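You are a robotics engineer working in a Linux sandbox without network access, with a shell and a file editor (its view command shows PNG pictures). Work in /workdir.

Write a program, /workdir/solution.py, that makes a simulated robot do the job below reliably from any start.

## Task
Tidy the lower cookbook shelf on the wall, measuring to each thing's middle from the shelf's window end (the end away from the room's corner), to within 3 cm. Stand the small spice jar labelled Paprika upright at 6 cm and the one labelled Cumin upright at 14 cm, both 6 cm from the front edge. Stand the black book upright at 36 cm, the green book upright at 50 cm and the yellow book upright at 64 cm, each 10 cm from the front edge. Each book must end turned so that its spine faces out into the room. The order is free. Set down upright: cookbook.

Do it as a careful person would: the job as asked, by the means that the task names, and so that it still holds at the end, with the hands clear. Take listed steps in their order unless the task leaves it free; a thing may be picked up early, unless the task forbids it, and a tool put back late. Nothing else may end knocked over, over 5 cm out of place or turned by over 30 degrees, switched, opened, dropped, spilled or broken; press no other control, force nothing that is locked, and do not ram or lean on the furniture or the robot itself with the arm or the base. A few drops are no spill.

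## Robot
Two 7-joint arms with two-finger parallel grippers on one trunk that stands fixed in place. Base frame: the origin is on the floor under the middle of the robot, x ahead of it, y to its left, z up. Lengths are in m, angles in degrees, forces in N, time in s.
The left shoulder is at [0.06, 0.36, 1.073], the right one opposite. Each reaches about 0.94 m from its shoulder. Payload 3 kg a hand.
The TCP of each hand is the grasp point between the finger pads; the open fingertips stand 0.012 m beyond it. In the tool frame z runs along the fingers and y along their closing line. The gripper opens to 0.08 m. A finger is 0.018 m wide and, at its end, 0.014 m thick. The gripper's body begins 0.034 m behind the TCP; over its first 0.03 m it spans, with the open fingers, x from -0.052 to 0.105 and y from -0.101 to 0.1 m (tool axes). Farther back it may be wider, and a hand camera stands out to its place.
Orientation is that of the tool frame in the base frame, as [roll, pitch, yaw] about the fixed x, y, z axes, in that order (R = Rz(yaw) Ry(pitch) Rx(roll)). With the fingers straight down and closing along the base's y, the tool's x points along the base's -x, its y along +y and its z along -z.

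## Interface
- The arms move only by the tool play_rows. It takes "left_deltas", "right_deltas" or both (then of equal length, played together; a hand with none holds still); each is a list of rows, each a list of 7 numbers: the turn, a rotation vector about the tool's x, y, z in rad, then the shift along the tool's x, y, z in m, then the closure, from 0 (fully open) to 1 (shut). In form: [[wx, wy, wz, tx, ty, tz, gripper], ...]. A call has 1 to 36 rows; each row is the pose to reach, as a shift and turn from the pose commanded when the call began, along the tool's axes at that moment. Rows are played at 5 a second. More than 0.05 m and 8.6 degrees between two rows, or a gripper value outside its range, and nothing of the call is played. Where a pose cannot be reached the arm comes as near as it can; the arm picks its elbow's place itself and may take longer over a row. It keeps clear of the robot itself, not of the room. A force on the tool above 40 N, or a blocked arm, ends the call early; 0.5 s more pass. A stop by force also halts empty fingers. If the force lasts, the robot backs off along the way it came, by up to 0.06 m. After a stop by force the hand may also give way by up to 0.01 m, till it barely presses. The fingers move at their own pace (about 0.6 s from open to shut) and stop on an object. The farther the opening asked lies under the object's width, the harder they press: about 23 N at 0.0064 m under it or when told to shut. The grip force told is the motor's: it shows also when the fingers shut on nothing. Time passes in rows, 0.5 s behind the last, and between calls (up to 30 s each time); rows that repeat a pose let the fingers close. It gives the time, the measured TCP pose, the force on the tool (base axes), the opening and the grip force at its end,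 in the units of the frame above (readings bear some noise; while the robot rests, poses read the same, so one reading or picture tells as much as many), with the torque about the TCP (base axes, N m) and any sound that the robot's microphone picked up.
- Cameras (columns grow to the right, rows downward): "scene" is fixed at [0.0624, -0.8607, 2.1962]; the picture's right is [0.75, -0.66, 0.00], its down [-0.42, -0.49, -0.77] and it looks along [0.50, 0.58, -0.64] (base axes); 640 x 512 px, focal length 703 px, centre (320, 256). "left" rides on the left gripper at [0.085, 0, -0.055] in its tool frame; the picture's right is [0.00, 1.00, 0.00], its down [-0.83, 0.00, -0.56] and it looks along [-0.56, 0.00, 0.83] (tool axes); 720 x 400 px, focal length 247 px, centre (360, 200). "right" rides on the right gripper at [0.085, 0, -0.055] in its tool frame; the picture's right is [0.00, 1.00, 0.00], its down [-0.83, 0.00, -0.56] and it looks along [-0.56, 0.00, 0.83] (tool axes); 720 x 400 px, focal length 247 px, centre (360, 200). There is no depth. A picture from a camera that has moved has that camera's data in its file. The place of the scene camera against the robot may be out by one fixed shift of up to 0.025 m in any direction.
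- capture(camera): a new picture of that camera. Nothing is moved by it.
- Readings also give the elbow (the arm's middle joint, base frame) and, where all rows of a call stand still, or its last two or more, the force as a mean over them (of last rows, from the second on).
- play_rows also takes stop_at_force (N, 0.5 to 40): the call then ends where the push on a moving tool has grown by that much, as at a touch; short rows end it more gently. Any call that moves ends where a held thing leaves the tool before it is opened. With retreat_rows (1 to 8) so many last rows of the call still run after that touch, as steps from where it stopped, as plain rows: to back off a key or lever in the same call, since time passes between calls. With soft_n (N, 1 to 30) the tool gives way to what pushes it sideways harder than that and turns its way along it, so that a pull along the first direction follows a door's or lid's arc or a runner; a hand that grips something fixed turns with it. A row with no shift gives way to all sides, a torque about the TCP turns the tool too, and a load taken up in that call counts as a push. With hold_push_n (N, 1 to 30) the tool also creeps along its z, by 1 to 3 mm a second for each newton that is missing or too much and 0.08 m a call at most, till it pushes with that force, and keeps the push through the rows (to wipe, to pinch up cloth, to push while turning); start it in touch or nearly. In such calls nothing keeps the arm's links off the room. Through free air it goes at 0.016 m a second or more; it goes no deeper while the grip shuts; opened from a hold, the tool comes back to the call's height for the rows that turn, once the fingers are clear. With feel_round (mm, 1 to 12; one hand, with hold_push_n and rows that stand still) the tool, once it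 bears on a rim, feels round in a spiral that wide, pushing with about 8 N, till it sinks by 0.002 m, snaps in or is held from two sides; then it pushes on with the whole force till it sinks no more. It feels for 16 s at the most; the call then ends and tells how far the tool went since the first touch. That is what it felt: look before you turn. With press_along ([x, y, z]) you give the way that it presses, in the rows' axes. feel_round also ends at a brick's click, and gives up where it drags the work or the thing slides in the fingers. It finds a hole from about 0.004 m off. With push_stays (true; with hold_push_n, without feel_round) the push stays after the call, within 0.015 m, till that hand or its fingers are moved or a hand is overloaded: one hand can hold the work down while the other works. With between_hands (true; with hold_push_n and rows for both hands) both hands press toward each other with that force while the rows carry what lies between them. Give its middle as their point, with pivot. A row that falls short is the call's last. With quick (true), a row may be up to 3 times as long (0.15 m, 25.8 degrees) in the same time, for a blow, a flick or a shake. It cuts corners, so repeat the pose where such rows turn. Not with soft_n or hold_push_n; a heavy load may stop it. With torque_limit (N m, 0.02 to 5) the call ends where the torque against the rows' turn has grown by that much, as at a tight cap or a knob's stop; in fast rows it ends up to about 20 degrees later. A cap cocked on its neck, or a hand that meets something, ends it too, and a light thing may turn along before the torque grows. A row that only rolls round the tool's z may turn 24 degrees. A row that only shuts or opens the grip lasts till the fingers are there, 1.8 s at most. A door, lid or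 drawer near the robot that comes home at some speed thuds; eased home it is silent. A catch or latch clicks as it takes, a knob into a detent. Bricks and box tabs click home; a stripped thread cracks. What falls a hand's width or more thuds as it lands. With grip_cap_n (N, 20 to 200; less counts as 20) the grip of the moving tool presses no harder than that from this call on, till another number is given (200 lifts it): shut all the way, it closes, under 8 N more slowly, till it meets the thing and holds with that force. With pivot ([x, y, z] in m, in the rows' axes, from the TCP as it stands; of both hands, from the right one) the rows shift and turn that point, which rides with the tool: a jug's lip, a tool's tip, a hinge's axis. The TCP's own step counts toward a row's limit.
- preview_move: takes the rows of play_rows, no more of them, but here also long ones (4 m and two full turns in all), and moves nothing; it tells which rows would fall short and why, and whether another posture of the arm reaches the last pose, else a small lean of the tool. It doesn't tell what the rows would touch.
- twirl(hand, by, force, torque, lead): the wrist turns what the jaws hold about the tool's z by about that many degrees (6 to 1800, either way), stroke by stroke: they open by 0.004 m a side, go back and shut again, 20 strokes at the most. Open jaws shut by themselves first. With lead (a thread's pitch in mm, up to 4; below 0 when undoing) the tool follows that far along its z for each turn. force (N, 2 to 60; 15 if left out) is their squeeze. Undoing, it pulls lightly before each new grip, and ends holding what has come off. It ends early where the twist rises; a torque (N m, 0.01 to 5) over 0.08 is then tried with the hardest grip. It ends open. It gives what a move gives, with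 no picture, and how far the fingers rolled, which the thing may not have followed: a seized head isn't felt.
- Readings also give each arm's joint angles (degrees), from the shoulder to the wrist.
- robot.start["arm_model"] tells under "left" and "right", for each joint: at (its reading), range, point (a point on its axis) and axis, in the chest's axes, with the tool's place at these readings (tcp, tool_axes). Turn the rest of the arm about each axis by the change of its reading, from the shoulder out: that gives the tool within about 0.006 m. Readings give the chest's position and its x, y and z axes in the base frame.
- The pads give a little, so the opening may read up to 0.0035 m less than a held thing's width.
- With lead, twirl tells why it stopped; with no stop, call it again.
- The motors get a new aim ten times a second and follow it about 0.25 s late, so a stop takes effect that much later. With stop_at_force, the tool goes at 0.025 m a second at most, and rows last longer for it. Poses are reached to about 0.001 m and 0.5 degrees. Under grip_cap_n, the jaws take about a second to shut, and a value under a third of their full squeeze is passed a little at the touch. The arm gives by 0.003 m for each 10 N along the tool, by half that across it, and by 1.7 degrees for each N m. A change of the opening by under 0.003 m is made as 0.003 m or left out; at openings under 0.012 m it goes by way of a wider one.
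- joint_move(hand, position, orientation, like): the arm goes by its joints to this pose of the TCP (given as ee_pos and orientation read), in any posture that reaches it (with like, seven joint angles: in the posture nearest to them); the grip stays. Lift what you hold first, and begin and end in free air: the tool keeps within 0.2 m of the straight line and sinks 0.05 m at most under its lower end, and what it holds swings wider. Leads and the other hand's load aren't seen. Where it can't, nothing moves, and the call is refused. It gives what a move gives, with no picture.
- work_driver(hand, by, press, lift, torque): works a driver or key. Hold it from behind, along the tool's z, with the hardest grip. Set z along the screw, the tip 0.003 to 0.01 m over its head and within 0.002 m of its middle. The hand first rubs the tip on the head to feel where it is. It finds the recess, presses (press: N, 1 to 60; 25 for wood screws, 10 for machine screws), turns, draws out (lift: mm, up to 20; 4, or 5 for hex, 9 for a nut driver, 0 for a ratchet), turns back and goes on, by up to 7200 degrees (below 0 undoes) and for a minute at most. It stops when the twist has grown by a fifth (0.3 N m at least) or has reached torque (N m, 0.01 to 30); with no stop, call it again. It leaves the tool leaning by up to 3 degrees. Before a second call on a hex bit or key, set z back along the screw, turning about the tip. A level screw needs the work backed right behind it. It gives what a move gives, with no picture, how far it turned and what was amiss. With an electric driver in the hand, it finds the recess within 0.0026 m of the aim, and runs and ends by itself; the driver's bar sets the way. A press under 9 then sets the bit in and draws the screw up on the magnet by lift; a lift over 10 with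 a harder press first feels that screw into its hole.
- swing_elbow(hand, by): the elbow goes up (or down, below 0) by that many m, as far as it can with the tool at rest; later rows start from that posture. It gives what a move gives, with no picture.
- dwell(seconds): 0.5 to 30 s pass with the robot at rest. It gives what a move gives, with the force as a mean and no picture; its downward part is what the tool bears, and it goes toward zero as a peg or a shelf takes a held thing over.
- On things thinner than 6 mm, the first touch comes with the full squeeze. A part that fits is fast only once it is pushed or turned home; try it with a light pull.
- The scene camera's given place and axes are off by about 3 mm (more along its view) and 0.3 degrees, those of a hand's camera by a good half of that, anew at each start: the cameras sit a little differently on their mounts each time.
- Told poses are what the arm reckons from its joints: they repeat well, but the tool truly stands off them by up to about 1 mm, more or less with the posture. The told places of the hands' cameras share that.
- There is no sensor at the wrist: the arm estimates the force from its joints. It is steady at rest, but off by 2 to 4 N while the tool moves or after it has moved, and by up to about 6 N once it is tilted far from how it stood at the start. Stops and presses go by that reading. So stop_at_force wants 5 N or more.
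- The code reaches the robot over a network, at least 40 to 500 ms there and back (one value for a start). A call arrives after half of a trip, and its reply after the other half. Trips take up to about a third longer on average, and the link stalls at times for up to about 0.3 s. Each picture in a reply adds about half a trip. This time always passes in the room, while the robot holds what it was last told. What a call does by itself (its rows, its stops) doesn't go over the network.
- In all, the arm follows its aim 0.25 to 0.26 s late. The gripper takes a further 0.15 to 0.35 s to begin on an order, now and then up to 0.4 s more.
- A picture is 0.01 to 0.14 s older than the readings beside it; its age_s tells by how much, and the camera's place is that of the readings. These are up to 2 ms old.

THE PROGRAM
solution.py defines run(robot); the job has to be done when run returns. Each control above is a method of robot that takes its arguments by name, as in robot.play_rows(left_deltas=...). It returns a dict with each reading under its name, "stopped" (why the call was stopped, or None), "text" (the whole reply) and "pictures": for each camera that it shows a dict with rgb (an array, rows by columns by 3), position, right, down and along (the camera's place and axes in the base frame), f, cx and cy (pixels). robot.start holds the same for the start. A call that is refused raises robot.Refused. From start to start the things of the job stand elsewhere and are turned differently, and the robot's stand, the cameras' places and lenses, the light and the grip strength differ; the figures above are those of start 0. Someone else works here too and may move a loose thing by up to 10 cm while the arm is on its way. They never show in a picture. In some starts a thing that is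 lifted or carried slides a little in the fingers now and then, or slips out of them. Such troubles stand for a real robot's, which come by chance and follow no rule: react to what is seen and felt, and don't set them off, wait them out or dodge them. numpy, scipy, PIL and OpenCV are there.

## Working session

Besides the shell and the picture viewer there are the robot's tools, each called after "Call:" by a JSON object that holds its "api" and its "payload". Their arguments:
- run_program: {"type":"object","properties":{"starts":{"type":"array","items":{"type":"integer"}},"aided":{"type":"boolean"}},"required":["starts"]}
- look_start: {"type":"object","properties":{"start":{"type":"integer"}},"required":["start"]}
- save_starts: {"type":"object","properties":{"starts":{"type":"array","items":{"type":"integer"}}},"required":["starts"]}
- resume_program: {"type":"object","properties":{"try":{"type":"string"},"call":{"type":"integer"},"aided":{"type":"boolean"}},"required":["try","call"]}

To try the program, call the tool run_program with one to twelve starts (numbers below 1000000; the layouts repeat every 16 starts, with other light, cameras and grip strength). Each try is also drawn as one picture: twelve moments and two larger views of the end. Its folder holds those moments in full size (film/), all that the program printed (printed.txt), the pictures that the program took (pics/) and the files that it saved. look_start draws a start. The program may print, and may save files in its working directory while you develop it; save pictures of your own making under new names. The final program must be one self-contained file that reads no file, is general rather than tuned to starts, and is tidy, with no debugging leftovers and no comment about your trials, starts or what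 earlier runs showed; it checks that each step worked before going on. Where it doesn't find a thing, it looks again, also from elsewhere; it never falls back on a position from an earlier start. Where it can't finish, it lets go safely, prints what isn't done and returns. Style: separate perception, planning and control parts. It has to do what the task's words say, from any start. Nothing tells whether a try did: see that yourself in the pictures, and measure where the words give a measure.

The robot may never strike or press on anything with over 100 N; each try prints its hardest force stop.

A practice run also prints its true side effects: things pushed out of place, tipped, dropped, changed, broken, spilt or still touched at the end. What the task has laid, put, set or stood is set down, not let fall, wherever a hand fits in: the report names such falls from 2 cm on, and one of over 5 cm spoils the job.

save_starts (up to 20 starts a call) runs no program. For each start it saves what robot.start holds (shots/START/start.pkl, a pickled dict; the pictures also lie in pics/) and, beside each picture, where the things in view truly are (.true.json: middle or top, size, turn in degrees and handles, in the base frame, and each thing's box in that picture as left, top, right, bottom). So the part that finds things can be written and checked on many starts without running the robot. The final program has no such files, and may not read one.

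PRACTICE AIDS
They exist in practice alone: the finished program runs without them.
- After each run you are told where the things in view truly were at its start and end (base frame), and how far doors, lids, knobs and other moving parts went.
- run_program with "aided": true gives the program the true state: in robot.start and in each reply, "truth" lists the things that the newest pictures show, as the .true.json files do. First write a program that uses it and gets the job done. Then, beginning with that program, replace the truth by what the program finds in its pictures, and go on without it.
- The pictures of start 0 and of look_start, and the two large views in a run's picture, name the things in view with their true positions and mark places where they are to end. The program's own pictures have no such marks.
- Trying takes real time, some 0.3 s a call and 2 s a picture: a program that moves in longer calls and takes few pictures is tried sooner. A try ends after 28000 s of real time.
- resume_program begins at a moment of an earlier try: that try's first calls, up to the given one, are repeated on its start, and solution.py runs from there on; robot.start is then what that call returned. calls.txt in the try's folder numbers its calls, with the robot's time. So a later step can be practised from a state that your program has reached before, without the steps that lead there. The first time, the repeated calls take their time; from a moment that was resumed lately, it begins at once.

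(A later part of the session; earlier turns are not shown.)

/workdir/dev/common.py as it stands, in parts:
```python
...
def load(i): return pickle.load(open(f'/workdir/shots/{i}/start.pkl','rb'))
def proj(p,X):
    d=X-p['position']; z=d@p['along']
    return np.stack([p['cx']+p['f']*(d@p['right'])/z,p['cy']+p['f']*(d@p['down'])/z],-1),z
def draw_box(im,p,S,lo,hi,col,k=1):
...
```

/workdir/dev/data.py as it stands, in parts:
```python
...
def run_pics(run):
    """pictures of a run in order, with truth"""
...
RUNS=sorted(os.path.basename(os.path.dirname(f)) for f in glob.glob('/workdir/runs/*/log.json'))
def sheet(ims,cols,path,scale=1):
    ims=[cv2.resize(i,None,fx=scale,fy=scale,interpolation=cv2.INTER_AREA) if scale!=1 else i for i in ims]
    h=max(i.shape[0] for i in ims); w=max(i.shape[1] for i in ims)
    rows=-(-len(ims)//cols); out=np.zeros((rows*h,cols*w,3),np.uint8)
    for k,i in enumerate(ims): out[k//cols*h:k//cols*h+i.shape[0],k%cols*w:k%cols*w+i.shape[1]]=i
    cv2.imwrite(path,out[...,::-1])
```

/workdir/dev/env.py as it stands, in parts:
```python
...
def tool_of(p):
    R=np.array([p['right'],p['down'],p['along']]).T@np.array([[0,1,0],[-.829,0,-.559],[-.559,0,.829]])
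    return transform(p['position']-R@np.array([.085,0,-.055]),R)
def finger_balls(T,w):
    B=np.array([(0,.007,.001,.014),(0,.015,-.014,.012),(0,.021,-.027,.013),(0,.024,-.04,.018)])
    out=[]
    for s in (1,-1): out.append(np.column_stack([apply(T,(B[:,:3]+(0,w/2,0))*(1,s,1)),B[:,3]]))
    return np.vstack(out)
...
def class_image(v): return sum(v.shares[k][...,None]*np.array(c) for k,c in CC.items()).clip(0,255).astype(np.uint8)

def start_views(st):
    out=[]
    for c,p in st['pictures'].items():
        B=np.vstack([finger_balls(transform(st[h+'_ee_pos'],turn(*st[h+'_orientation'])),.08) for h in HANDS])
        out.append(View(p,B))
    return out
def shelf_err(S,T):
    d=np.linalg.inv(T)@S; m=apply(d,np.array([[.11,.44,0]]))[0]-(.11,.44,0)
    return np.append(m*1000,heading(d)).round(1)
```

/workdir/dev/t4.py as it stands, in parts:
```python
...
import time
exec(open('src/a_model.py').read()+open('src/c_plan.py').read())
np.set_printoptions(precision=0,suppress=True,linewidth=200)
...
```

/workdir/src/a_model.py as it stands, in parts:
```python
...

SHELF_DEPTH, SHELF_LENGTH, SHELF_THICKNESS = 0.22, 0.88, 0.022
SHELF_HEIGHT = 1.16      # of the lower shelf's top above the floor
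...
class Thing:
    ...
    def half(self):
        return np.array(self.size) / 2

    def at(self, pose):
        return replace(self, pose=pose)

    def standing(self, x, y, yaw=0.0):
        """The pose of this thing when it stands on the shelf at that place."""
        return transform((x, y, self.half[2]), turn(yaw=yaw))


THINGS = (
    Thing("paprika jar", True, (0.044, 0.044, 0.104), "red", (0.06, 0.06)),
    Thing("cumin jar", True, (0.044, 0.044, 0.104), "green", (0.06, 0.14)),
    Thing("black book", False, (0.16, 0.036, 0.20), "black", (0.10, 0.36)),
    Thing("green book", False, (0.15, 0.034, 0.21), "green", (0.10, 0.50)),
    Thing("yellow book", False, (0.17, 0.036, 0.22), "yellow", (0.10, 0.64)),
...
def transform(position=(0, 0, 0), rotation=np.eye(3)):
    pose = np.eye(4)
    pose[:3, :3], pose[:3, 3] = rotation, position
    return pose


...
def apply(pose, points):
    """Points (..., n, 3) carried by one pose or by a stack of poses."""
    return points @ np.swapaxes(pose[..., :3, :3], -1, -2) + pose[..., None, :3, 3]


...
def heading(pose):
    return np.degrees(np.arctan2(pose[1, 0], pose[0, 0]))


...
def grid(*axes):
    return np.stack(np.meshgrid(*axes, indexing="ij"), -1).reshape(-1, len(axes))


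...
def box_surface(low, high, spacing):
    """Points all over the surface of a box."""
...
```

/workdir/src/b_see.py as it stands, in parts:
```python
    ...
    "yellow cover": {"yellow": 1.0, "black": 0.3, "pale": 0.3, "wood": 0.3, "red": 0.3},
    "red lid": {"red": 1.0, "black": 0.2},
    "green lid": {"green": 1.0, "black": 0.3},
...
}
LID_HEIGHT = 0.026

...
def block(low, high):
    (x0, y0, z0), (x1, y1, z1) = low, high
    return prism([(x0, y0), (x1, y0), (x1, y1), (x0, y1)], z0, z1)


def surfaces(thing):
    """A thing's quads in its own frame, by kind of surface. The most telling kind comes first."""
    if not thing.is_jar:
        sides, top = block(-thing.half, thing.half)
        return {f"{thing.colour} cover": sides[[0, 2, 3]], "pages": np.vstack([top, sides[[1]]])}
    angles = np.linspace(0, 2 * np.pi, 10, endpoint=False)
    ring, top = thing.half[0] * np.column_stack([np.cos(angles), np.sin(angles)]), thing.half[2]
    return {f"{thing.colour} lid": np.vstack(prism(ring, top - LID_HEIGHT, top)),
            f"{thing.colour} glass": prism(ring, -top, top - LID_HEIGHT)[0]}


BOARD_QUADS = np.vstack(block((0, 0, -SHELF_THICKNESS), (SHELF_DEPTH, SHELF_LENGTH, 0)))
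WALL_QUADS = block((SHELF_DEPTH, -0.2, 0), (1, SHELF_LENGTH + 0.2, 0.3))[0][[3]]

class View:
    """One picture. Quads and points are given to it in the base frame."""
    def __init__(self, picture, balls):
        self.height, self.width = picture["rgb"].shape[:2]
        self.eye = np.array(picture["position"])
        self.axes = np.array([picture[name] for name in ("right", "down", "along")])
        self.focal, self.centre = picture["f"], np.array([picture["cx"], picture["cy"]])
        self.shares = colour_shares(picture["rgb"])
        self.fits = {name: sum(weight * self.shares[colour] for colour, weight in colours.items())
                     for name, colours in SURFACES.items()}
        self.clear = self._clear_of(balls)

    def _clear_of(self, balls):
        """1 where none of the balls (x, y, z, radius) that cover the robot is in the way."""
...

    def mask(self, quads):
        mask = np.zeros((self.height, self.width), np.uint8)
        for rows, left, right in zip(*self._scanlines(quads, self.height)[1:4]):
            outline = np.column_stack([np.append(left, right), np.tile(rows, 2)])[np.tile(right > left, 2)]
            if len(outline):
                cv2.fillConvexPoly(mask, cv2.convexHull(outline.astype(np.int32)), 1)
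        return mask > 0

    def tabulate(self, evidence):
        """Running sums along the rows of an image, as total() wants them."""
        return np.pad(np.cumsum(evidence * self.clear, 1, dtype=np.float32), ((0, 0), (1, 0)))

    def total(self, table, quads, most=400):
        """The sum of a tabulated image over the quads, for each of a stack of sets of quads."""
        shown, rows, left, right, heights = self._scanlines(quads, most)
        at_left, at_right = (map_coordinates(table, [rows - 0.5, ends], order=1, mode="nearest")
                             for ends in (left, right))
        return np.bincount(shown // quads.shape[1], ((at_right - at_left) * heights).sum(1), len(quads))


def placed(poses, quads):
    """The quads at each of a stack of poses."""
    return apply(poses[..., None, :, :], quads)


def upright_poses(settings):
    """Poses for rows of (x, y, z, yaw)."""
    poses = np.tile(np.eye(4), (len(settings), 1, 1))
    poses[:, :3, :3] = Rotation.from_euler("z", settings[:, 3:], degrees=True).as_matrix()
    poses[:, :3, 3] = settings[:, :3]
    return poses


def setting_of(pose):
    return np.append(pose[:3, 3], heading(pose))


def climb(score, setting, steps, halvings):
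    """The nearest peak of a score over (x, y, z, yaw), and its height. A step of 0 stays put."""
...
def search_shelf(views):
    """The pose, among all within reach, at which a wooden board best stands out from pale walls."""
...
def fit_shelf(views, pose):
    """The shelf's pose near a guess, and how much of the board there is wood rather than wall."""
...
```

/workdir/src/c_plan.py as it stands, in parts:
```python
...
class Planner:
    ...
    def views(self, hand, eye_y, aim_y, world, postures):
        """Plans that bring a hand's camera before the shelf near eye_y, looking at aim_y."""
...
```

```bash
cd /workdir; python3 - <<'EOF'
s=open('src/a_model.py').read()
s=s.replace("0.22, 0.88, 0.022","0.22, 0.88, 0.018").replace("0.044, 0.104","0.044, 0.102")
open('src/a_model.py','w').write(s)
s=open('src/b_see.py').read()
s=s.replace("LID_HEIGHT = 0.026","LID_HEIGHT = 0.023\nWALL_SHADE = 0.004       # the strip of the board that is lost in the shade at the wall")
s=s.replace("(SHELF_DEPTH, SHELF_LENGTH, 0)))\nWALL","(SHELF_DEPTH - WALL_SHADE, SHELF_LENGTH, 0)))\nWALL")
s+='''

class Evidence:
    """What some views say about one thing, given the shelf and the other things."""

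    def __init__(self, views, shelf, thing, others):
        self.views, self.shelf, self.thing = views, shelf, thing
        self.surfaces = surfaces(thing)
        self.telling = next(iter(self.surfaces))
        self.gains, self.open, self.agreeing = [], [], []
        for view in views:
            rival, covered = self._rivals(view, others)
            gains = {kind: view.fits[kind] - rival for kind in self.surfaces}
            self.gains.append({kind: view.tabulate(np.where(covered & (gain < 0), 0.1 * gain, gain))
                               for kind, gain in gains.items()})
            unhidden = ~covered | (gains[self.telling] > 0.3)
            self.open.append(view.tabulate(unhidden))
            self.agreeing.append(view.tabulate(unhidden * view.shares[thing.colour]))

    def _rivals(self, view, others):
        """How well each pixel is explained without the thing, and where another one may hide it."""
        rival = view.fits["room"]
        for kind, quads in (("wall", WALL_QUADS), ("board", BOARD_QUADS)):
            rival = np.where(view.mask(placed(self.shelf, quads)), view.fits[kind], rival)
        covered = np.zeros(rival.shape, bool)
        for other in others:
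            for kind, quads in surfaces(other).items():
                mask = view.mask(placed(self.shelf @ other.pose, quads), margin=2)
                rival, covered = np.where(mask, np.maximum(rival, view.fits[kind]), rival), covered | mask
        return rival, covered

    def gain(self, settings, most=400):
        """How many pixels each setting explains better than they are explained without it."""
        poses = self.shelf @ upright_poses(settings)
        return sum(view.total(gains[kind], placed(poses, quads), most)
                   for view, gains in zip(self.views, self.gains) for kind, quads in self.surfaces.items())

    def verdict(self, setting):
        """(sight, match) of the telling surface: how much of it is in view, counted in spines or
        lids seen face on, and which share of that has the right colour."""
        pose = self.shelf @ upright_poses(setting[None])
        quads = placed(pose, self.surfaces[self.telling])
        areas, agreeing = (np.array([view.total(table, quads)[0] for view, table in zip(self.views, tables)])
                           for tables in (self.open, self.agreeing))
        face = self.thing.size[1] * (LID_HEIGHT if self.thing.is_jar else self.thing.size[2])
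        full = np.array([face * (view.focal / np.linalg.norm(pose[0, :3, 3] - view.eye)) ** 2 for view in self.views])
        sight = (areas / full).sum()
        return sight, (agreeing / full).sum() / max(sight, 1e-6)

    def refine(self, setting):
        """The best setting near a guess, and its gain. What the views can't tell stays as guessed."""
        def score(settings):
            return self.gain(settings) - STAYING * np.linalg.norm((settings - setting) * (1, 1, 0, 0.002), axis=1)

        return climb(score, setting, (0.004, 0.004, 0, 0 if self.thing.is_jar else 4), 3)

    def candidates(self, count=3):
        """The most promising settings anywhere on the shelf, some way apart."""
        settings = grid(np.arange(self.thing.half[0] - 0.02, SHELF_DEPTH - self.thing.half[1], 0.014),
                        np.arange(0.01, SHELF_LENGTH, 0.012), [self.thing.half[2]],
                        [0] if self.thing.is_jar else np.arange(-60, 61, 15))
        gains, found = self.gain(settings, most=6), []
        while len(found) < count and gains.max() > 0:
            found.append(settings[gains.argmax()])
            gains[np.linalg.norm((settings - found[-1]) * (1, 1, 0, 0.001), axis=1) < 0.03] = 0
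        return found


class World:
    """Where the shelf and the things are, as far as the pictures tell."""

    def __init__(self):
        self.shelf = None
        self.things = {thing.name: thing for thing in THINGS}
        self.lost = set(self.things)     # not seen yet, or no longer where they were last seen

    def known(self, but=None):
        return [thing for name, thing in self.things.items() if name != but and thing.pose is not None]

    def find_shelf(self, views):
        """Finds the shelf, or measures it anew. Returns whether the views show it."""
        pose, match = fit_shelf(views, search_shelf(views) if self.shelf is None else self.shelf)
        if match > 0.4:
            self.shelf = pose
        return match > 0.4

    def update(self, views, held=None):
        """Follows all things that the views show: the books first, as they hide the most."""
        names = [thing.name for thing in sorted(THINGS, key=lambda thing: thing.is_jar) if thing.name != held]
        if any([self._follow(views, name) for name in names]):
            for name in names:
                self._follow(views, name)

    def _follow(self, views, name):
        """Updates one thing. Returns whether it is far from where it was thought to be."""
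        thing = self.things[name]
        others = [other for other in self.known(but=name) if other.name not in self.lost]
        evidence = Evidence(views, self.shelf, thing, others)
        best, best_gain = None, 0.0
        if thing.pose is not None:
            sight, match = evidence.verdict(setting_of(thing.pose))
            if sight > 0.4:
                best, best_gain = evidence.refine(setting_of(thing.pose))
                if evidence.verdict(best)[1] < 0.5:
                    best, best_gain = None, 0.0
                    self.lost.add(name)
        for candidate in evidence.candidates():
            if evidence.gain(candidate[None])[0] > 0.8 * best_gain:
                setting, gain = evidence.refine(candidate)
                sight, match = evidence.verdict(setting)
                if gain > 1.05 * best_gain and sight > 0.6 and match > 0.6:
                    best, best_gain = setting, gain
        if best is None:
            return False
        self.lost.discard(name)
        self.things[name] = thing.at(upright_poses(best[None])[0])
        return thing.pose is None or np.linalg.norm(best[:2] - thing.pose[:2, 3]) > 0.01
'''
s=s.replace('''    def mask(self, quads):
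''','''    def mask(self, quads, margin=0):
''').replace("        return mask > 0\n","        return cv2.dilate(mask, np.ones((2 * margin + 1,) * 2, np.uint8)) > 0\n")
s=s.replace("WALL_SHADE = 0.004 ","STAYING = 3000           # pixels of evidence that it takes to move an estimate by a metre\nWALL_SHADE = 0.004 ")
open('src/b_see.py','w').write(s)
EOF
cat > dev/p4.py <<'EOF'
from env import *
def errs(W,p):
    o=[]
    for T in THINGS:
        t=W.things[T.name]
        if t.pose is None: o.append('%14s'%'-'); continue
        c,yaw,tl=p['truth'][T.name]; e=(t.pose[:2,3]-c[:2])*1000
        o.append('%4.0f%4.0f%4s%2s'%(*e,'' if T.is_jar else '%.0f'%(heading(t.pose)-yaw),'L' if T.name in W.lost else ''))
    return '|'.join(o)
for r in sys.argv[1:] or RUNS[1:]:
    P=run_pics(r); mk=lambda p:View(p,finger_balls(tool_of(p),p['w']))
    W=World(); assert W.find_shelf(start_views(load(P[0]['start']))); V=[mk(p) for p in P[:2]]; W.find_shelf(V)
    print(r,shelf_err(W.shelf,P[0]['shelf'])); t=time.time(); W.update(V); print('  0',errs(W,P[1]),'%.1f'%(time.time()-t))
    was=None
    for k,p in enumerate(P[2:],2):
        if p['gf']>5: was=[n for n,v in p['truth'].items() if v[0][2]-(0.049 if 'jar' in n else W.things[n].half[2])>0.003][0]; continue
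        if was: T=W.things[was]; W.things[was]=T.at(T.standing(*T.goal)); was=None
        t=time.time(); W.update([mk(p)]); print('%3d'%k,errs(W,p),'%.1f'%(time.time()-t),p['cam'],(apply(np.linalg.inv(p['shelf']),p['position'][None])[0]).round(2))
EOF
python3 dev/p4.py 009_start11 008_start5
```

```text
009_start11 [-1.5  2.5  0.  -0.4]
  0   -0  -1      |  -5  -3      |  -0  -2  -0  |  -2  -3   0  |  -3  -1   0   1.1
  2    6  -5      |   3  -2      |   3  -4   1  |  70  36 -44  |  -3  -1   0   0.8 right [-0.08  0.37  0.18]
  3    7  -5      |   2  -2      |   2  -6   1  |  62  43 -50  |  -3  -1   0   0.7 right [-0.03  0.37  0.17]
  4    6  -5      |   2  -2      |   1  -2  -4  |  62  43 -50  |  -3  -1   0   0.3 right [0.02 0.37 0.16]
  9    7  -6      |   2  -2      |   1  -2  -4  |  62  43 -50  |  -3  -1   0   0.2 right [-0.1   0.1   0.18]
 10    7  -6      |   5  -3      |   2  -2  -2  | -15  39  45  | -26  66  58   0.9 left [-0.12  0.46  0.2 ]
 11    7  -6      |   0  -3      |   2  -5   0  | -15  39  45  | -26  66  58   0.4 left [0.   0.46 0.17]
 12    7  -6      |   3  -2      |  -2   0  -6  | -15  39  45  | -26  66  58   0.4 left [0.03 0.51 0.16]
 18    5  -6      |   5  -4      |  -2   0  -6  | -15  39  45  | -26  66  58   0.3 left [-0.08  0.14  0.18]
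 19    5  -6      |   5  -4      |   2   4   6  | -18  21  60  |  -8  42  35   1.0 right [-0.1   0.6   0.19]
 20    5  -6      |   5  -4      |   2   5   7  | -18  23  66  | -15  46  42   0.4 right [-0.08  0.6   0.19]
 21    5  -6      |   5  -4      | -43 -23 -31  | -42  23  81  | -15  46  42   0.8 right [-0.03  0.6   0.19]
 25    5  -6      |   7  -9      |   5   0   3  |   4  -0   0  |  57  79 -55   0.8 right [-0.1   0.36  0.18]
 26   53 718      |   7  -9      |   7  -2  -3  |   4   2   3  |   4   2   0   0.9 left [-0.06  0.69  0.29]
 27   53 718      |   7  -9      |   6  -2  -3  |   4  -2   0  |   4   2  -0   0.4 left [-0.05  0.69  0.28]
 28   51 718      |   7  -9      |   4   0  -2  |   4  -2   0  |   3   2  -1   0.4 left [-0.    0.69  0.26]
 32   51 718      |   5  -7      |   8  -6   2  |   4   7   8  |   1   0  -1   0.8 left [-0.06  0.5   0.3 ]
 33   51 718      |   5  -7      |   8  -6   2  |   6  -5   0  |  -1  -5  -2   0.8 left [-0.09  0.78  0.2 ]
 34   51 718      |   5  -7      |   8  -6   2  |   5  -5   0  |   1  -4  -1   0.4 left [-0.07  0.78  0.2 ]
 35   51 718      |   5  -7      |  28 409 -70  |   4  -4   0  |   1  -2   1   0.9 left [-0.01  0.78  0.19]
 39   51 718     L|   5  -7      |   2 -28 -30  |   5  -6   2  |  -1   7   6   1.1 left [-0.09  0.64  0.2 ]
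 40   -3  32      |   6  -6      |  12  -5 -17  |   3  -4   2  |   3  -2   2   0.8 left [-0.26  0.72  0.26]
 41    9  -5      |  10  -3      |  11   1  -1  |   7   1   0  |   6   3   1   0.8 right [-0.26  0.1   0.26]
008_start5 [-0.6  0.3  0.  -0. ]
  0    0   0      |  -1   2      |   2   2   0  |  -0   1   0  |  -1   1   0   1.3
  2   -4  -2      |  -3  -1      | -23  -0  -1  |  -0   1   0  |  -1   1   0   0.5 right [-0.09  0.33  0.18]
  3   -3  -2      |  -3  -1      | -23  -0  -1  |  -0   1   0  |  -1   1   0   0.3 right [-0.02  0.33  0.17]
  4   -1  -2      |  -3  -1      | -23  -0  -1  |  -0   1   0  |  -1   1   0   0.2 right [0.03 0.32 0.16]
  8   -3  -2      |  -3  -1      | -23  -0  -1  |  -0   1   0  |  -1   1   0   0.2 right [-0.1   0.1   0.18]
  9   -3  -2      |  -1  -1      |   1  -0  -0  | -31  53  62  | -45  69  70   0.8 right [-0.08  0.46  0.22]
 10   -3  -2      |   0  -0      |  -1  -1   0  |  57 -40  38  | -45  69  70   0.8 right [0.   0.46 0.19]
 11   -3  -2      |  -0  -1      |  -4  -2  -3  |   7 -37 -62  | -45  69  70   1.1 right [0.05 0.47 0.17]
 16   -2  -2      |  -1  -1      |  -4  -2  -3  |   7 -37 -62  | -45  69  70   0.2 right [-0.08  0.17  0.22]
 17   -2  -2      |  -1  -1      | -19  44  40  |   8  -7 -39  | -10  46  36   1.0 right [-0.1   0.6   0.18]
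 18   -2  -2      |  -1  -1      | -21  45  42  |  18  15  -8  | -16  53  43   1.0 right [-0.08  0.6   0.19]
 19   -2  -2      |  -1  -1      | -26  42  38  |   7  24   2  | -16  53  43   0.8 right [-0.03  0.6   0.18]
 23   -2  -2      |  -2  -1      |   1   9   7  |   0   0   1  | -16  53  43   0.8 right [-0.1   0.36  0.18]
 24   -2  -2      |  -2  -1      |  -9   5   4  |   1  -3  -2  |  24  12  -4   0.9 left [-0.14  0.69  0.21]
 25   -2  -2      |  -2  -1      |  -9   5   4  |   2  -3  -2  |  14   8  -2   1.0 left [-0.12  0.69  0.2 ]
 26   -2  -2      |  -2  -1      |  -7   6   4  |   2  -3  -2  |   7   6  -2   0.5 left [-0.08  0.69  0.16]Traceback (most recent call last):
  File "/workdir/dev/p4.py", line 16, in <module>
    if p['gf']>5: was=[n for n,v in p['truth'].items() if v[0][2]-(0.049 if 'jar' in n else W.things[n].half[2])>0.003][0]; continue
                      ~~~~~~~~~~~~~~~~~~~~~~~~~~~~~~~~~~~~~~~~~~~~~~~~~~~~~~~~~~~~~~~~~~~~~~~~~~~~~~~~~~~~~~~~~~~~~~~~~^^^
IndexError: list index out of range
```

```bash
cd /workdir; python3 - <<'EOF'
s=open('src/b_see.py').read()
s=s[:s.index("class Evidence:")]
s=s.replace('''        self.clear = self._clear_of(balls)
''','''        self.clear = self._clear_of(balls)
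''')
s+='''class Evidence:
    """What one view says about where a thing stands, given the shelf and the other things."""

    def __init__(self, view, shelf, thing, others):
        self.view, self.shelf, self.thing, self.others = view, shelf, thing, others
        self.surfaces = surfaces(thing)
        self.eye = apply(np.linalg.inv(shelf), view.eye[None])[0]
        rival = view.fits["room"]
        for kind, quads in (("wall", WALL_QUADS), ("board", BOARD_QUADS)):
            rival = np.where(view.mask(placed(shelf, quads)), view.fits[kind], rival)
        self.outlines = []
        for other in others:
            masks = {kind: view.mask(placed(shelf @ other.pose, quads), margin=2)
                     for kind, quads in surfaces(other).items()}
            for kind, mask in masks.items():
                rival = np.where(mask, np.maximum(rival, view.fits[kind]), rival)
            self.outlines.append(np.logical_or(*masks.values()))
        own = view.shares[thing.colour]
        self.gains = {kind: np.minimum(view.fits[kind] - rival, own) for kind in self.surfaces}
        self.tables = {}

    def _hiders(self, settings):
        """For each setting, one bit for each other thing that stands nearer to the camera."""
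        bits = np.zeros(len(settings), int)
        for i, other in enumerate(self.others):
            x, y = other.pose[:2, 3]
            beside = np.abs(settings[:, 1] - y) > 0.8 * (other.half[1] + self.thing.half[1])
            nearer = np.abs(settings[:, 1] - self.eye[1]) > abs(y - self.eye[1])
            bits += np.where(beside, nearer, settings[:, 0] > x) << i
        return bits

    def _unhidden(self, bits):
        hidden = [outline for i, outline in enumerate(self.outlines) if bits >> i & 1]
        return ~np.logical_or.reduce(hidden) if hidden else np.ones_like(self.view.clear)

    def gain(self, settings, most):
        """How many more pixels are explained with the thing at each setting than without it."""
        poses, hiders = self.shelf @ upright_poses(settings), self._hiders(settings)
        gain = np.zeros(len(settings))
        for bits, (kind, quads) in itertools.product(np.unique(hiders), self.surfaces.items()):
            if (bits, kind) not in self.tables:
                self.tables[bits, kind] = self.view.tabulate(self.gains[kind] * self._unhidden(bits))
            gain[hiders == bits] += self.view.total(self.tables[bits, kind], placed(poses[hiders == bits], quads), most)
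        return gain

    def verdict(self, setting):
        """How much of its cover or lid is in view at a setting, and how much of that has its colour.
        Both are counted in spines, or lids, seen face on."""
        pose = self.shelf @ upright_poses(setting[None])
        quads = placed(pose, next(iter(self.surfaces.values())))
        unhidden = self._unhidden(self._hiders(setting[None])[0])
        face = self.thing.size[1] * (LID_HEIGHT if self.thing.is_jar else self.thing.size[2])
        pixels = face * (self.view.focal / np.linalg.norm(pose[0, :3, 3] - self.view.eye)) ** 2
        return np.array([self.view.total(self.view.tabulate(image), quads)[0] / pixels
                         for image in (unhidden, unhidden * self.view.shares[self.thing.colour])])


@dataclass(frozen=True, eq=False)
class Sighting:
    pose: np.ndarray
    gain: float              # pixels that it explains
    sight: float             # how much of it is in view: 1 for a spine, or a lid, seen face on
    match: float             # the share of that which has the thing's colour

    @property
    def convincing(self):
        return self.sight > 0.6 and self.match > 0.55


class Finder:
    """Looks for one standing thing in some views."""

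    def __init__(self, views, shelf, thing, others):
        self.thing = thing
        self.evidence = [Evidence(view, shelf, thing, others) for view in views]

    def gain(self, settings, most=400):
        return sum(evidence.gain(settings, most) for evidence in self.evidence)

    def at(self, pose):
        setting = setting_of(pose)
        sight, matching = sum(evidence.verdict(setting) for evidence in self.evidence)
        return Sighting(pose, self.gain(setting[None])[0], sight, matching / max(sight, 1e-6))

    def near(self, pose, turning):
        """The best sighting near a pose. What the views can't tell stays as it is."""
        spine = transform((0 if self.thing.is_jar else -self.thing.half[0], 0, 0))
        guess = setting_of(pose @ spine)

        def score(settings):
            middles = (upright_poses(settings) @ np.linalg.inv(spine))[:, :3, 3]
            strayed = np.linalg.norm((settings - guess) * (1, 1, 0, 0.002), axis=1)
            return self.gain(np.column_stack([middles, settings[:, 3]])) - STAYING * strayed

        best, _ = climb(score, guess, (0.004, 0.004, 0, 3 if turning and not self.thing.is_jar else 0), 3)
        return self.at(upright_poses(best[None])[0] @ np.linalg.inv(spine))

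    def anywhere(self, count=3):
        """Sightings at the most promising places on the whole shelf."""
        half = self.thing.half
        settings = grid(np.arange(half[0] - 0.02, SHELF_DEPTH - half[0] + 0.01, 0.012),
                        np.arange(0.01, SHELF_LENGTH, 0.012), half[2:],
                        [0] if self.thing.is_jar else np.arange(-60, 61, 12))
        gains, found = self.gain(settings, most=6), []
        while len(found) < count and gains.max() > 0:
            best = settings[gains.argmax()]
            found.append(self.near(upright_poses(best[None])[0], turning=True))
            gains[np.linalg.norm((settings - best) * (1, 1, 0, 0.001), axis=1) < 0.03] = 0
        return found


class World:
    """Where the shelf and the things are, as far as the pictures tell."""

    def __init__(self):
        self.shelf = None
        self.things = {thing.name: thing for thing in THINGS}
        self.lost = set(self.things)     # not seen yet, or no longer where they were last seen

    def known(self, but=None):
        return [thing for name, thing in self.things.items() if name != but and thing.pose is not None]

    def _finder(self, views, name):
        others = [other for other in self.known(but=name) if other.name not in self.lost]
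        return Finder(views, self.shelf, self.things[name], others)

    def find_shelf(self, views):
        """Finds the shelf, or measures it anew. Returns whether the views show it."""
        pose, match = fit_shelf(views, search_shelf(views) if self.shelf is None else self.shelf)
        if match > 0.4:
            self.shelf = pose
        return match > 0.4

    def survey(self, views):
        """Finds all things in wide views: the books first, and then again, as things hide each other."""
        for thing in 2 * sorted(THINGS, key=lambda thing: thing.is_jar):
            finder, last_pose = self._finder(views, thing.name), self.things[thing.name].pose
            sightings = finder.anywhere() + ([] if last_pose is None else [finder.near(last_pose, turning=True)])
            best = max((s for s in sightings if s.convincing), key=lambda s: s.gain, default=None)
            if best is None:
                self.lost.add(thing.name)
            else:
                self.lost.discard(thing.name)
                self.things[thing.name] = thing.at(best.pose)
'''
open('src/b_see.py','w').write(s)
EOF
cat > dev/p4.py <<'EOF'
from env import *
def err(W,pose,p,name):
    c,yaw,tl=p['truth'][name]; q=np.linalg.inv(p['shelf'])@W.shelf@pose; e=(q[:2,3]-c[:2])*1000
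    return '%4.0f%4.0f%4s'%(*e,'' if 'jar' in name else '%.0f'%(heading(q)-yaw))
def errs(W,p): return '|'.join('%12s'%'-' if t.pose is None else err(W,t.pose,p,n)+' L'[n in W.lost] for n,t in W.things.items())
mk=lambda p:View(p,finger_balls(tool_of(p),p['w']))
if __name__=='__main__':
  for r in sys.argv[1:] or RUNS[1:]:
    P=run_pics(r)
    W=World(); assert W.find_shelf(start_views(load(P[0]['start']))); V=[mk(p) for p in P[:2]]; W.find_shelf(V)
    print(r,shelf_err(W.shelf,P[0]['shelf'])); t=time.time(); W.survey(V); print('  0',errs(W,P[1]),'%.1f'%(time.time()-t))
    for k in (0,1):
        W1=World(); W1.shelf=W.shelf; W1.survey(V[k:k+1]); print('  %s'%'LR'[k],errs(W1,P[1]))
    V=[mk(p) for p in P[-2:]]; W.survey(V); print('end',errs(W,P[-1]))
EOF
python3 dev/p4.py
```

```text
008_start5 [-0.6  0.3  0.  -0. ]
  0   -1   1     |  -2   2     |   2   2  -0 |   0   0   0 |  -1   2  -0  1.7
  L    2  -1     |  -3   3     |   2   2  -0 |  -2   0  -0 |  -1   2  -0 
  R   -4  -1     |  -4  -1     |   7  -0   9 |   3   5  -2 |  10  32  -1 
end   -2  -1     |  -0  -0     |   3   2   0 |  -1   1   1 |  -1   2   2 
009_start1 [ 0.4  1.1  0.  -0.1]
  0   -3   1     |  -4   0     |   2   0  -1 |   1  -2  -0 |  -1  -1  -0  1.8
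  L   -2  -2     |  -9   5     |   3  -0  -1 |  -1  -1  -0 |  -1  -1  -0 
  R    3   3     |  -3   0     |   8   9  -2 |  -1  25  24 |  -0   0  -0 
end    1   1     |  -3   1     |  19   3   7 |  -2  -2   1 |  -2   2   3 
009_start11 [-1.5  2.5  0.  -0.4]
  0   -3   2     |  -2   2     |  -0   0  -1 |  -2  -0  -0 |  -3   1   0  2.0
  L   -8  10     |  -6   7     |   1   0  -1 |  -2   0   0 |  -1   1   0 
  R   -3   1     |  -2   0     |  -1  -1  -0 |  -7 -15 -18 | -11  -9  12 
end    5  -2     |   4  -1     |  16   8  -2 |   2  -1   2 |   2   0   1 
009_start12 [-3.3 -2.8  0.   0.1]
  0   -1  -1     |  -3   0     |   3  -0  -0 |  -2 -12 -12 |  -1   1   0  2.1
  L   -3   1     |  -8   4     |  -2   2  -1 |  -5   0  -0 |  -4   1   0 
  R   -6  -6     |  -7  -9     |   0  -5   3 |  -5 -21 -14 |  -5 -16   0 
end   -5  -3     |  -1  -4     |   2  -1  -0 |   1  -1  -1 |   1   1   0 
009_start2 [1.5 1.5 0.  0.3]
  0    2   1     |   1   2     |   3   2  -0 |   1   2  -0 |   1   2  -0  1.9
  L   -4   4     |  -5   6     |  -0   3  -1 |  -1   2  -0 |   1   2  -0 
  R    6   2     |   7   6     |  10  14  -2 |  25  60   6 |  12  71  24 
end    4   1     |   3   2     |  10   8  -0 |  -0   1   1 |  -1   1  -0 
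009_start3 [ 1.7  0.1  0.  -0.3]
  0    0  -0     |  -2   2     |   0   2  -1 |  -1   1  -0 |  -3   1   0  2.0
  L    1  -2     |  -4   4     |   5   0  -1 |   2   0  -0 |   3   2  -0 
  R    2   1     |   2   6     |  15  16   5 |   6  20   2 |  -9  24  24 
end    2  -2     |   0  -1     |  10   9  -1 |  -2   2   0 |  -4  -1  -1 
009_start6 [ 3.2 -0.8  0.  -0.1]
  0    4  -0     |   3  -1     |   8   2  -0 |   4  -9 -11 |   3   4   0  1.8
  L    2   2     |  -2   8     |   3   4  -1 |  -0   2  -0 |  -1   3   1 
  R    4  -1     |   0  -4     |   6  -2   0 |   9   9   7 |  -5 -23   3 
end    2  -2     |   3  -3     |  15   6  -2 |   4  -0   2 |   5   2   2 
```

```bash
cd /workdir; cat > dev/p5.py <<'EOF'
from p4 import *
def show(W,p,v,names,box=None,k=2):
    im=p['rgb'].copy(); ci=class_image(v); pts=[]
    for n in names:
        T=W.things[n]; pts.append(proj(p,apply(W.shelf@T.pose,box_surface(-T.half,T.half,.1)))[0])
    pts=np.vstack(pts); c=((pts.min(0)+pts.max(0))/2).astype(int); x0,y0=np.clip(c-(90,110),0,(540,180))
    out=[]
    for a in (im,ci):
        a=cv2.resize(a,None,fx=k,fy=k,interpolation=cv2.INTER_CUBIC)
        for n in names:
            T=W.things[n]; draw_box(a,{**p,'cx':p['cx']-.5,'cy':p['cy']-.5},W.shelf@T.pose,-T.half,T.half,(255,0,255),k)
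        out.append(a[y0*k:(y0+220)*k,x0*k:(x0+180)*k])
    return out
if __name__=='__main__':
  ims=[]
  for r,sl,n in (('009_start1',slice(-2,None),'black book'),('009_start6',slice(-2,None),'black book'),('009_start12',slice(0,2),'green book')):
    P=run_pics(r); W=World(); W.find_shelf(start_views(load(P[0]['start']))); W.find_shelf([mk(p) for p in P[:2]])
    V=[mk(p) for p in P[sl]]; W.survey(V); print(errs(W,P[sl][1]))
    for p,v in zip(P[sl],V): ims+=show(W,p,v,[n])
  sheet(ims,4,'/workdir/view/a.png')
EOF
python3 dev/p5.py
```

```text
   1   1     |  -3   1     |  19   3   7 |  -2  -2   1 |  -2   2   3 
   2  -2     |   3  -3     |  15   6  -2 |   4  -0   2 |   5   2   2 
  -1  -1     |  -3   0     |   3  -0  -0 |  -2 -12 -12 |  -1   1   0 
```

View /workdir/view/a.png

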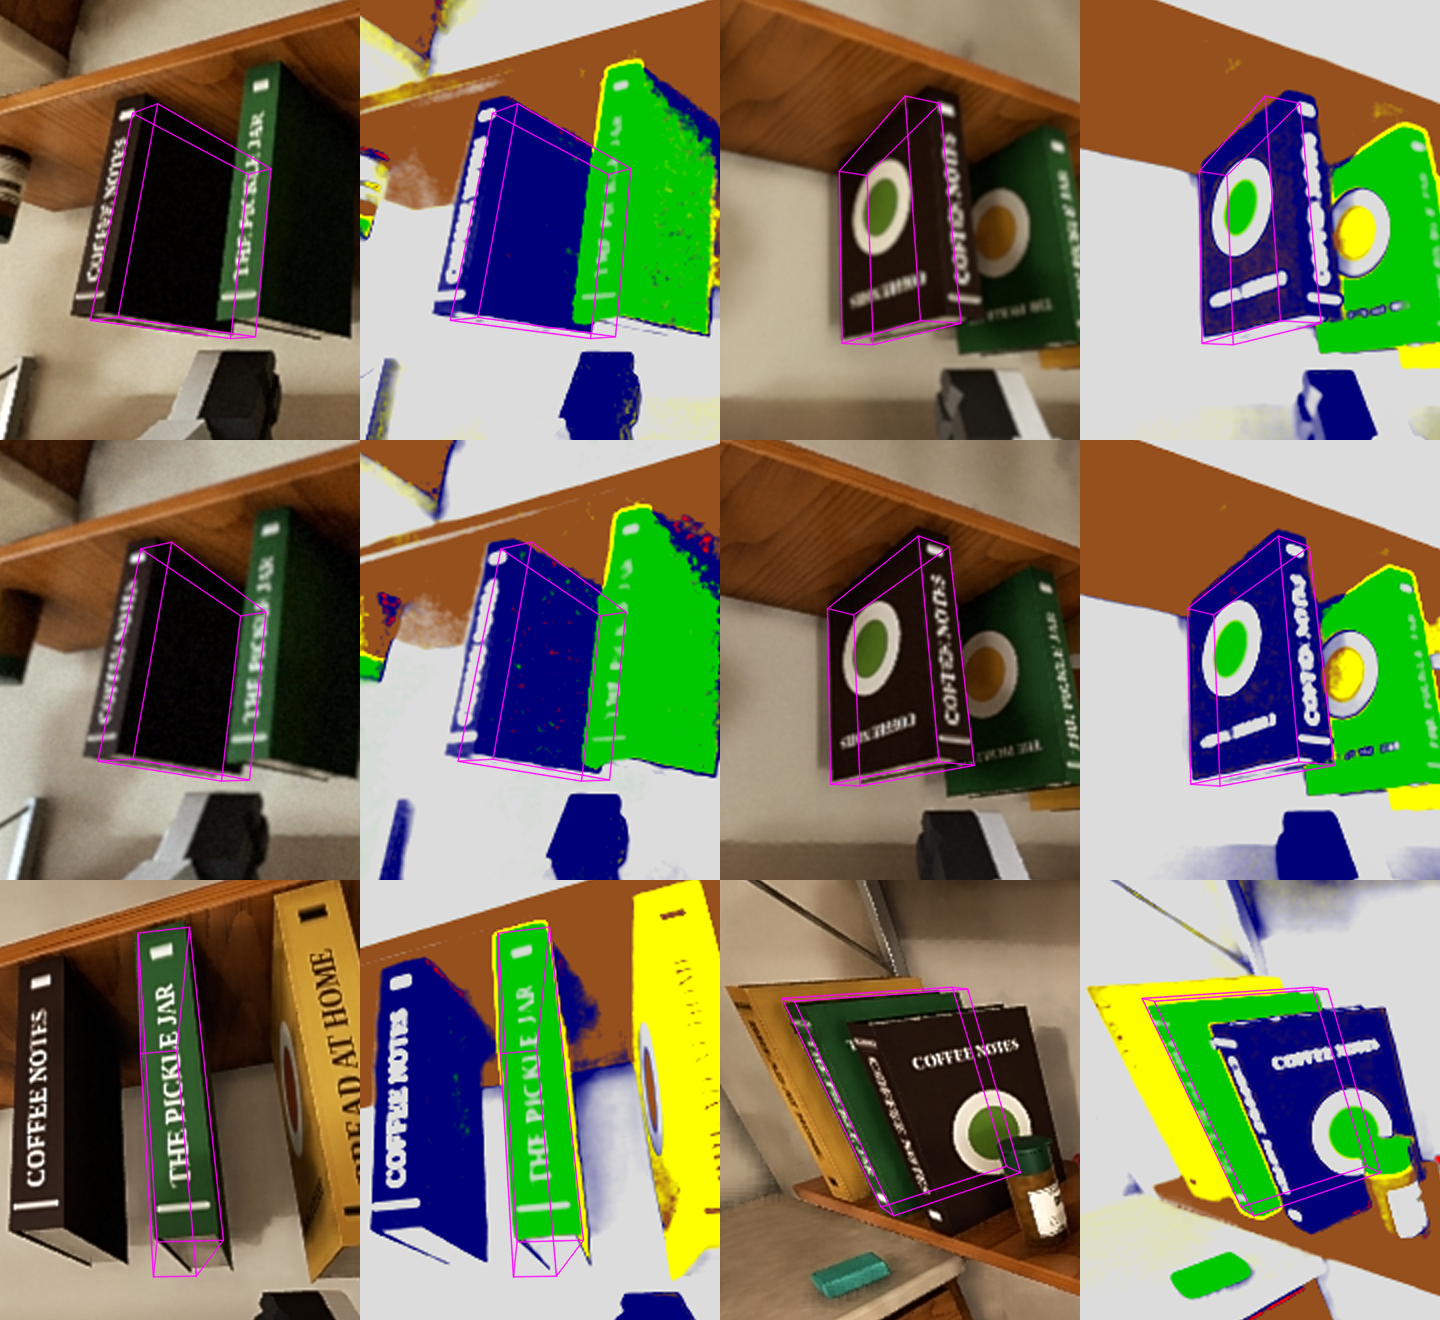

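```bash
cd /workdir; python3 - <<'EOF'
s=open('src/b_see.py').read()
s=s.replace('''    "red lid":''','''    "black title": {"black": 1.0, "pale": 1.0},
    "green title": {"green": 1.0, "pale": 1.0, "black": 0.4, "yellow": 0.3},
    "yellow title": {"yellow": 1.0, "wood": 0.9, "black": 0.9, "pale": 0.3},
    "red lid":''')
s=s.replace('''    """A thing's quads in its own frame, by kind of surface. The most telling kind comes first."""
    if not thing.is_jar:
        sides, top = block(-thing.half, thing.half)
        return {f"{thing.colour} cover": sides[[0, 2, 3]], "pages": np.vstack([top, sides[[1]]])}
''','''    """A thing's quads in its own frame, by kind of surface. All but the last kind show its colour."""
    if not thing.is_jar:
        (front, fore_edge, back, spine), (top,) = block(-thing.half, thing.half)
        margins = [spine * (1, 0.2, 1) + (0, side * thing.half[1], 0) for side in (-0.8, 0.8)]
        return {f"{thing.colour} cover": np.array([front, back, *margins]),
                f"{thing.colour} title": np.array([spine * (1, 0.6, 1)]), "pages": np.array([top, fore_edge])}
''')
s=s.replace("self.outlines.append(np.logical_or(*masks.values()))","self.outlines.append(np.logical_or.reduce(list(masks.values())))")
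s=s.replace("quads = placed(pose, next(iter(self.surfaces.values())))","quads = placed(pose, np.vstack(list(self.surfaces.values())[:-1]))")
s=s.replace("strayed = np.linalg.norm((settings - guess) * (1, 1, 0, 0.002), axis=1)","strayed = np.linalg.norm((settings - guess)[:, :2], axis=1) + 0.003 * np.abs(settings[:, 3])")
s=s.replace('''        """The best sighting near a pose. What the views can't tell stays as it is."""''','''        """The best sighting near a pose. As far as the views can't tell, it is there and square."""''')
open('src/b_see.py','w').write(s)
EOF
python3 dev/p4.py
```

```text
008_start5 [-0.6  0.3  0.  -0. ]
  0   -1   1     |  -2   2     |   2   2  -0 |   0  -0  -0 |  -1   1  -0  2.1
  L    2  -1     |  -3   3     |   3   2  -0 |  -1   0  -0 |  -1   2  -0 
  R   -4  -1     |  -4  -1     |   2   3   0 |   1   2  -0 |  10  30  -0 
end   -2  -1     |  -0  -0     |   3   2  -0 |  -1   1   1 |  -1   0   1 
009_start1 [ 0.4  1.1  0.  -0.1]
  0   -3   1     |  -4   0     |   2   0  -1 |   0  -2  -0 |  -1  -1  -0  2.4
  L   -2  -2     |  -9   5     |   3  -1  -1 |  -2  -1  -0 |  -2  -1  -0 
  R    3   3     |  -3   0     |   7  10  -1 |  -2  -8  -0 |  -6 -15  -0 
end    1   1     |  -3   1     |   1   1   1 |  -2  -3   1 |  -3   1   3 
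009_start11 [-1.5  2.5  0.  -0.4]
  0   -3   2     |  -2   3     |  -0   1  -1 |  -2  -0  -0 |  -3   1   0  2.4
  L   -8  10     |  -6   7     |  -0   1  -1 |  -1  -0  -0 |  -2   1   0 
  R   -3   1     |  -2  -0     |  -2  -1  -0 |  -2  -1  -0 |   0   9  -0 
end    5  -2     |   4  -1     |   7   2  -0 |   3  -1   1 |   2  -0   0 
009_start12 [-3.3 -2.8  0.   0.1]
  0   -1  -1     |  -3   0     |   3   0   0 |  -2 -12 -11 |  -1   1   0  2.3
  L   -3   1     |  -8   4     |  -2   2  -1 |  -5   0  -0 |  -6   0   0 
  R   -6  -6     |  -4  -9     |  -0  -5   2 |  -8 -24   0 |  -1  -6   0 
end   -5  -3     |  -1  -4     |   2  -1  -0 |   2  -1   0 |   1   1   0 
009_start2 [1.5 1.5 0.  0.3]
  0    2   1     |   1   2     |   3   2  -0 |   1   2  -0 |   1   2  -0  2.4
  L   -4   4     |  -5   6     |   0   3  -1 |  -1   2  -0 |   1   2  -0 
  R    6   2     |   7   6     |  10  14  -2 |  24  53   0 |  12  35   0 
end    4   1     |   3   2     |   3   3   1 |  -0   1   1 |  -1   1  -0 
009_start3 [ 1.7  0.1  0.  -0.3]
  0    0  -0     |  -2   2     |  -0   3  -1 |  -2   1  -0 |  -3   1   0  2.6
  L    1  -2     |  -4   4     |   5   0  -1 |   2   0  -0 |   2   2   0 
  R    2   1     |   2   6     |   4  10  -1 |   7  21  -0 |  -3   4  -0 
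end    2  -2     |   0  -1     |   3   4   1 |  -2   1   0 |  -5  -1  -1 
009_start6 [ 3.2 -0.8  0.  -0.1]
  0    4  -0     |   3  -1     |   8   2  -0 |   6   2   0 |   5   4   0  2.4
  L    2   2     |  -2   8     |   3   4  -1 |   0   2  -0 |  -2   3   1 
  R    4  -1     |   0  -4     |   6  -2  -0 |   8   3  -0 |  -4 -23  -0 
end    2  -2     |   3  -3     |   7   0  -0 |   4  -1   1 |   5   2   2 
```

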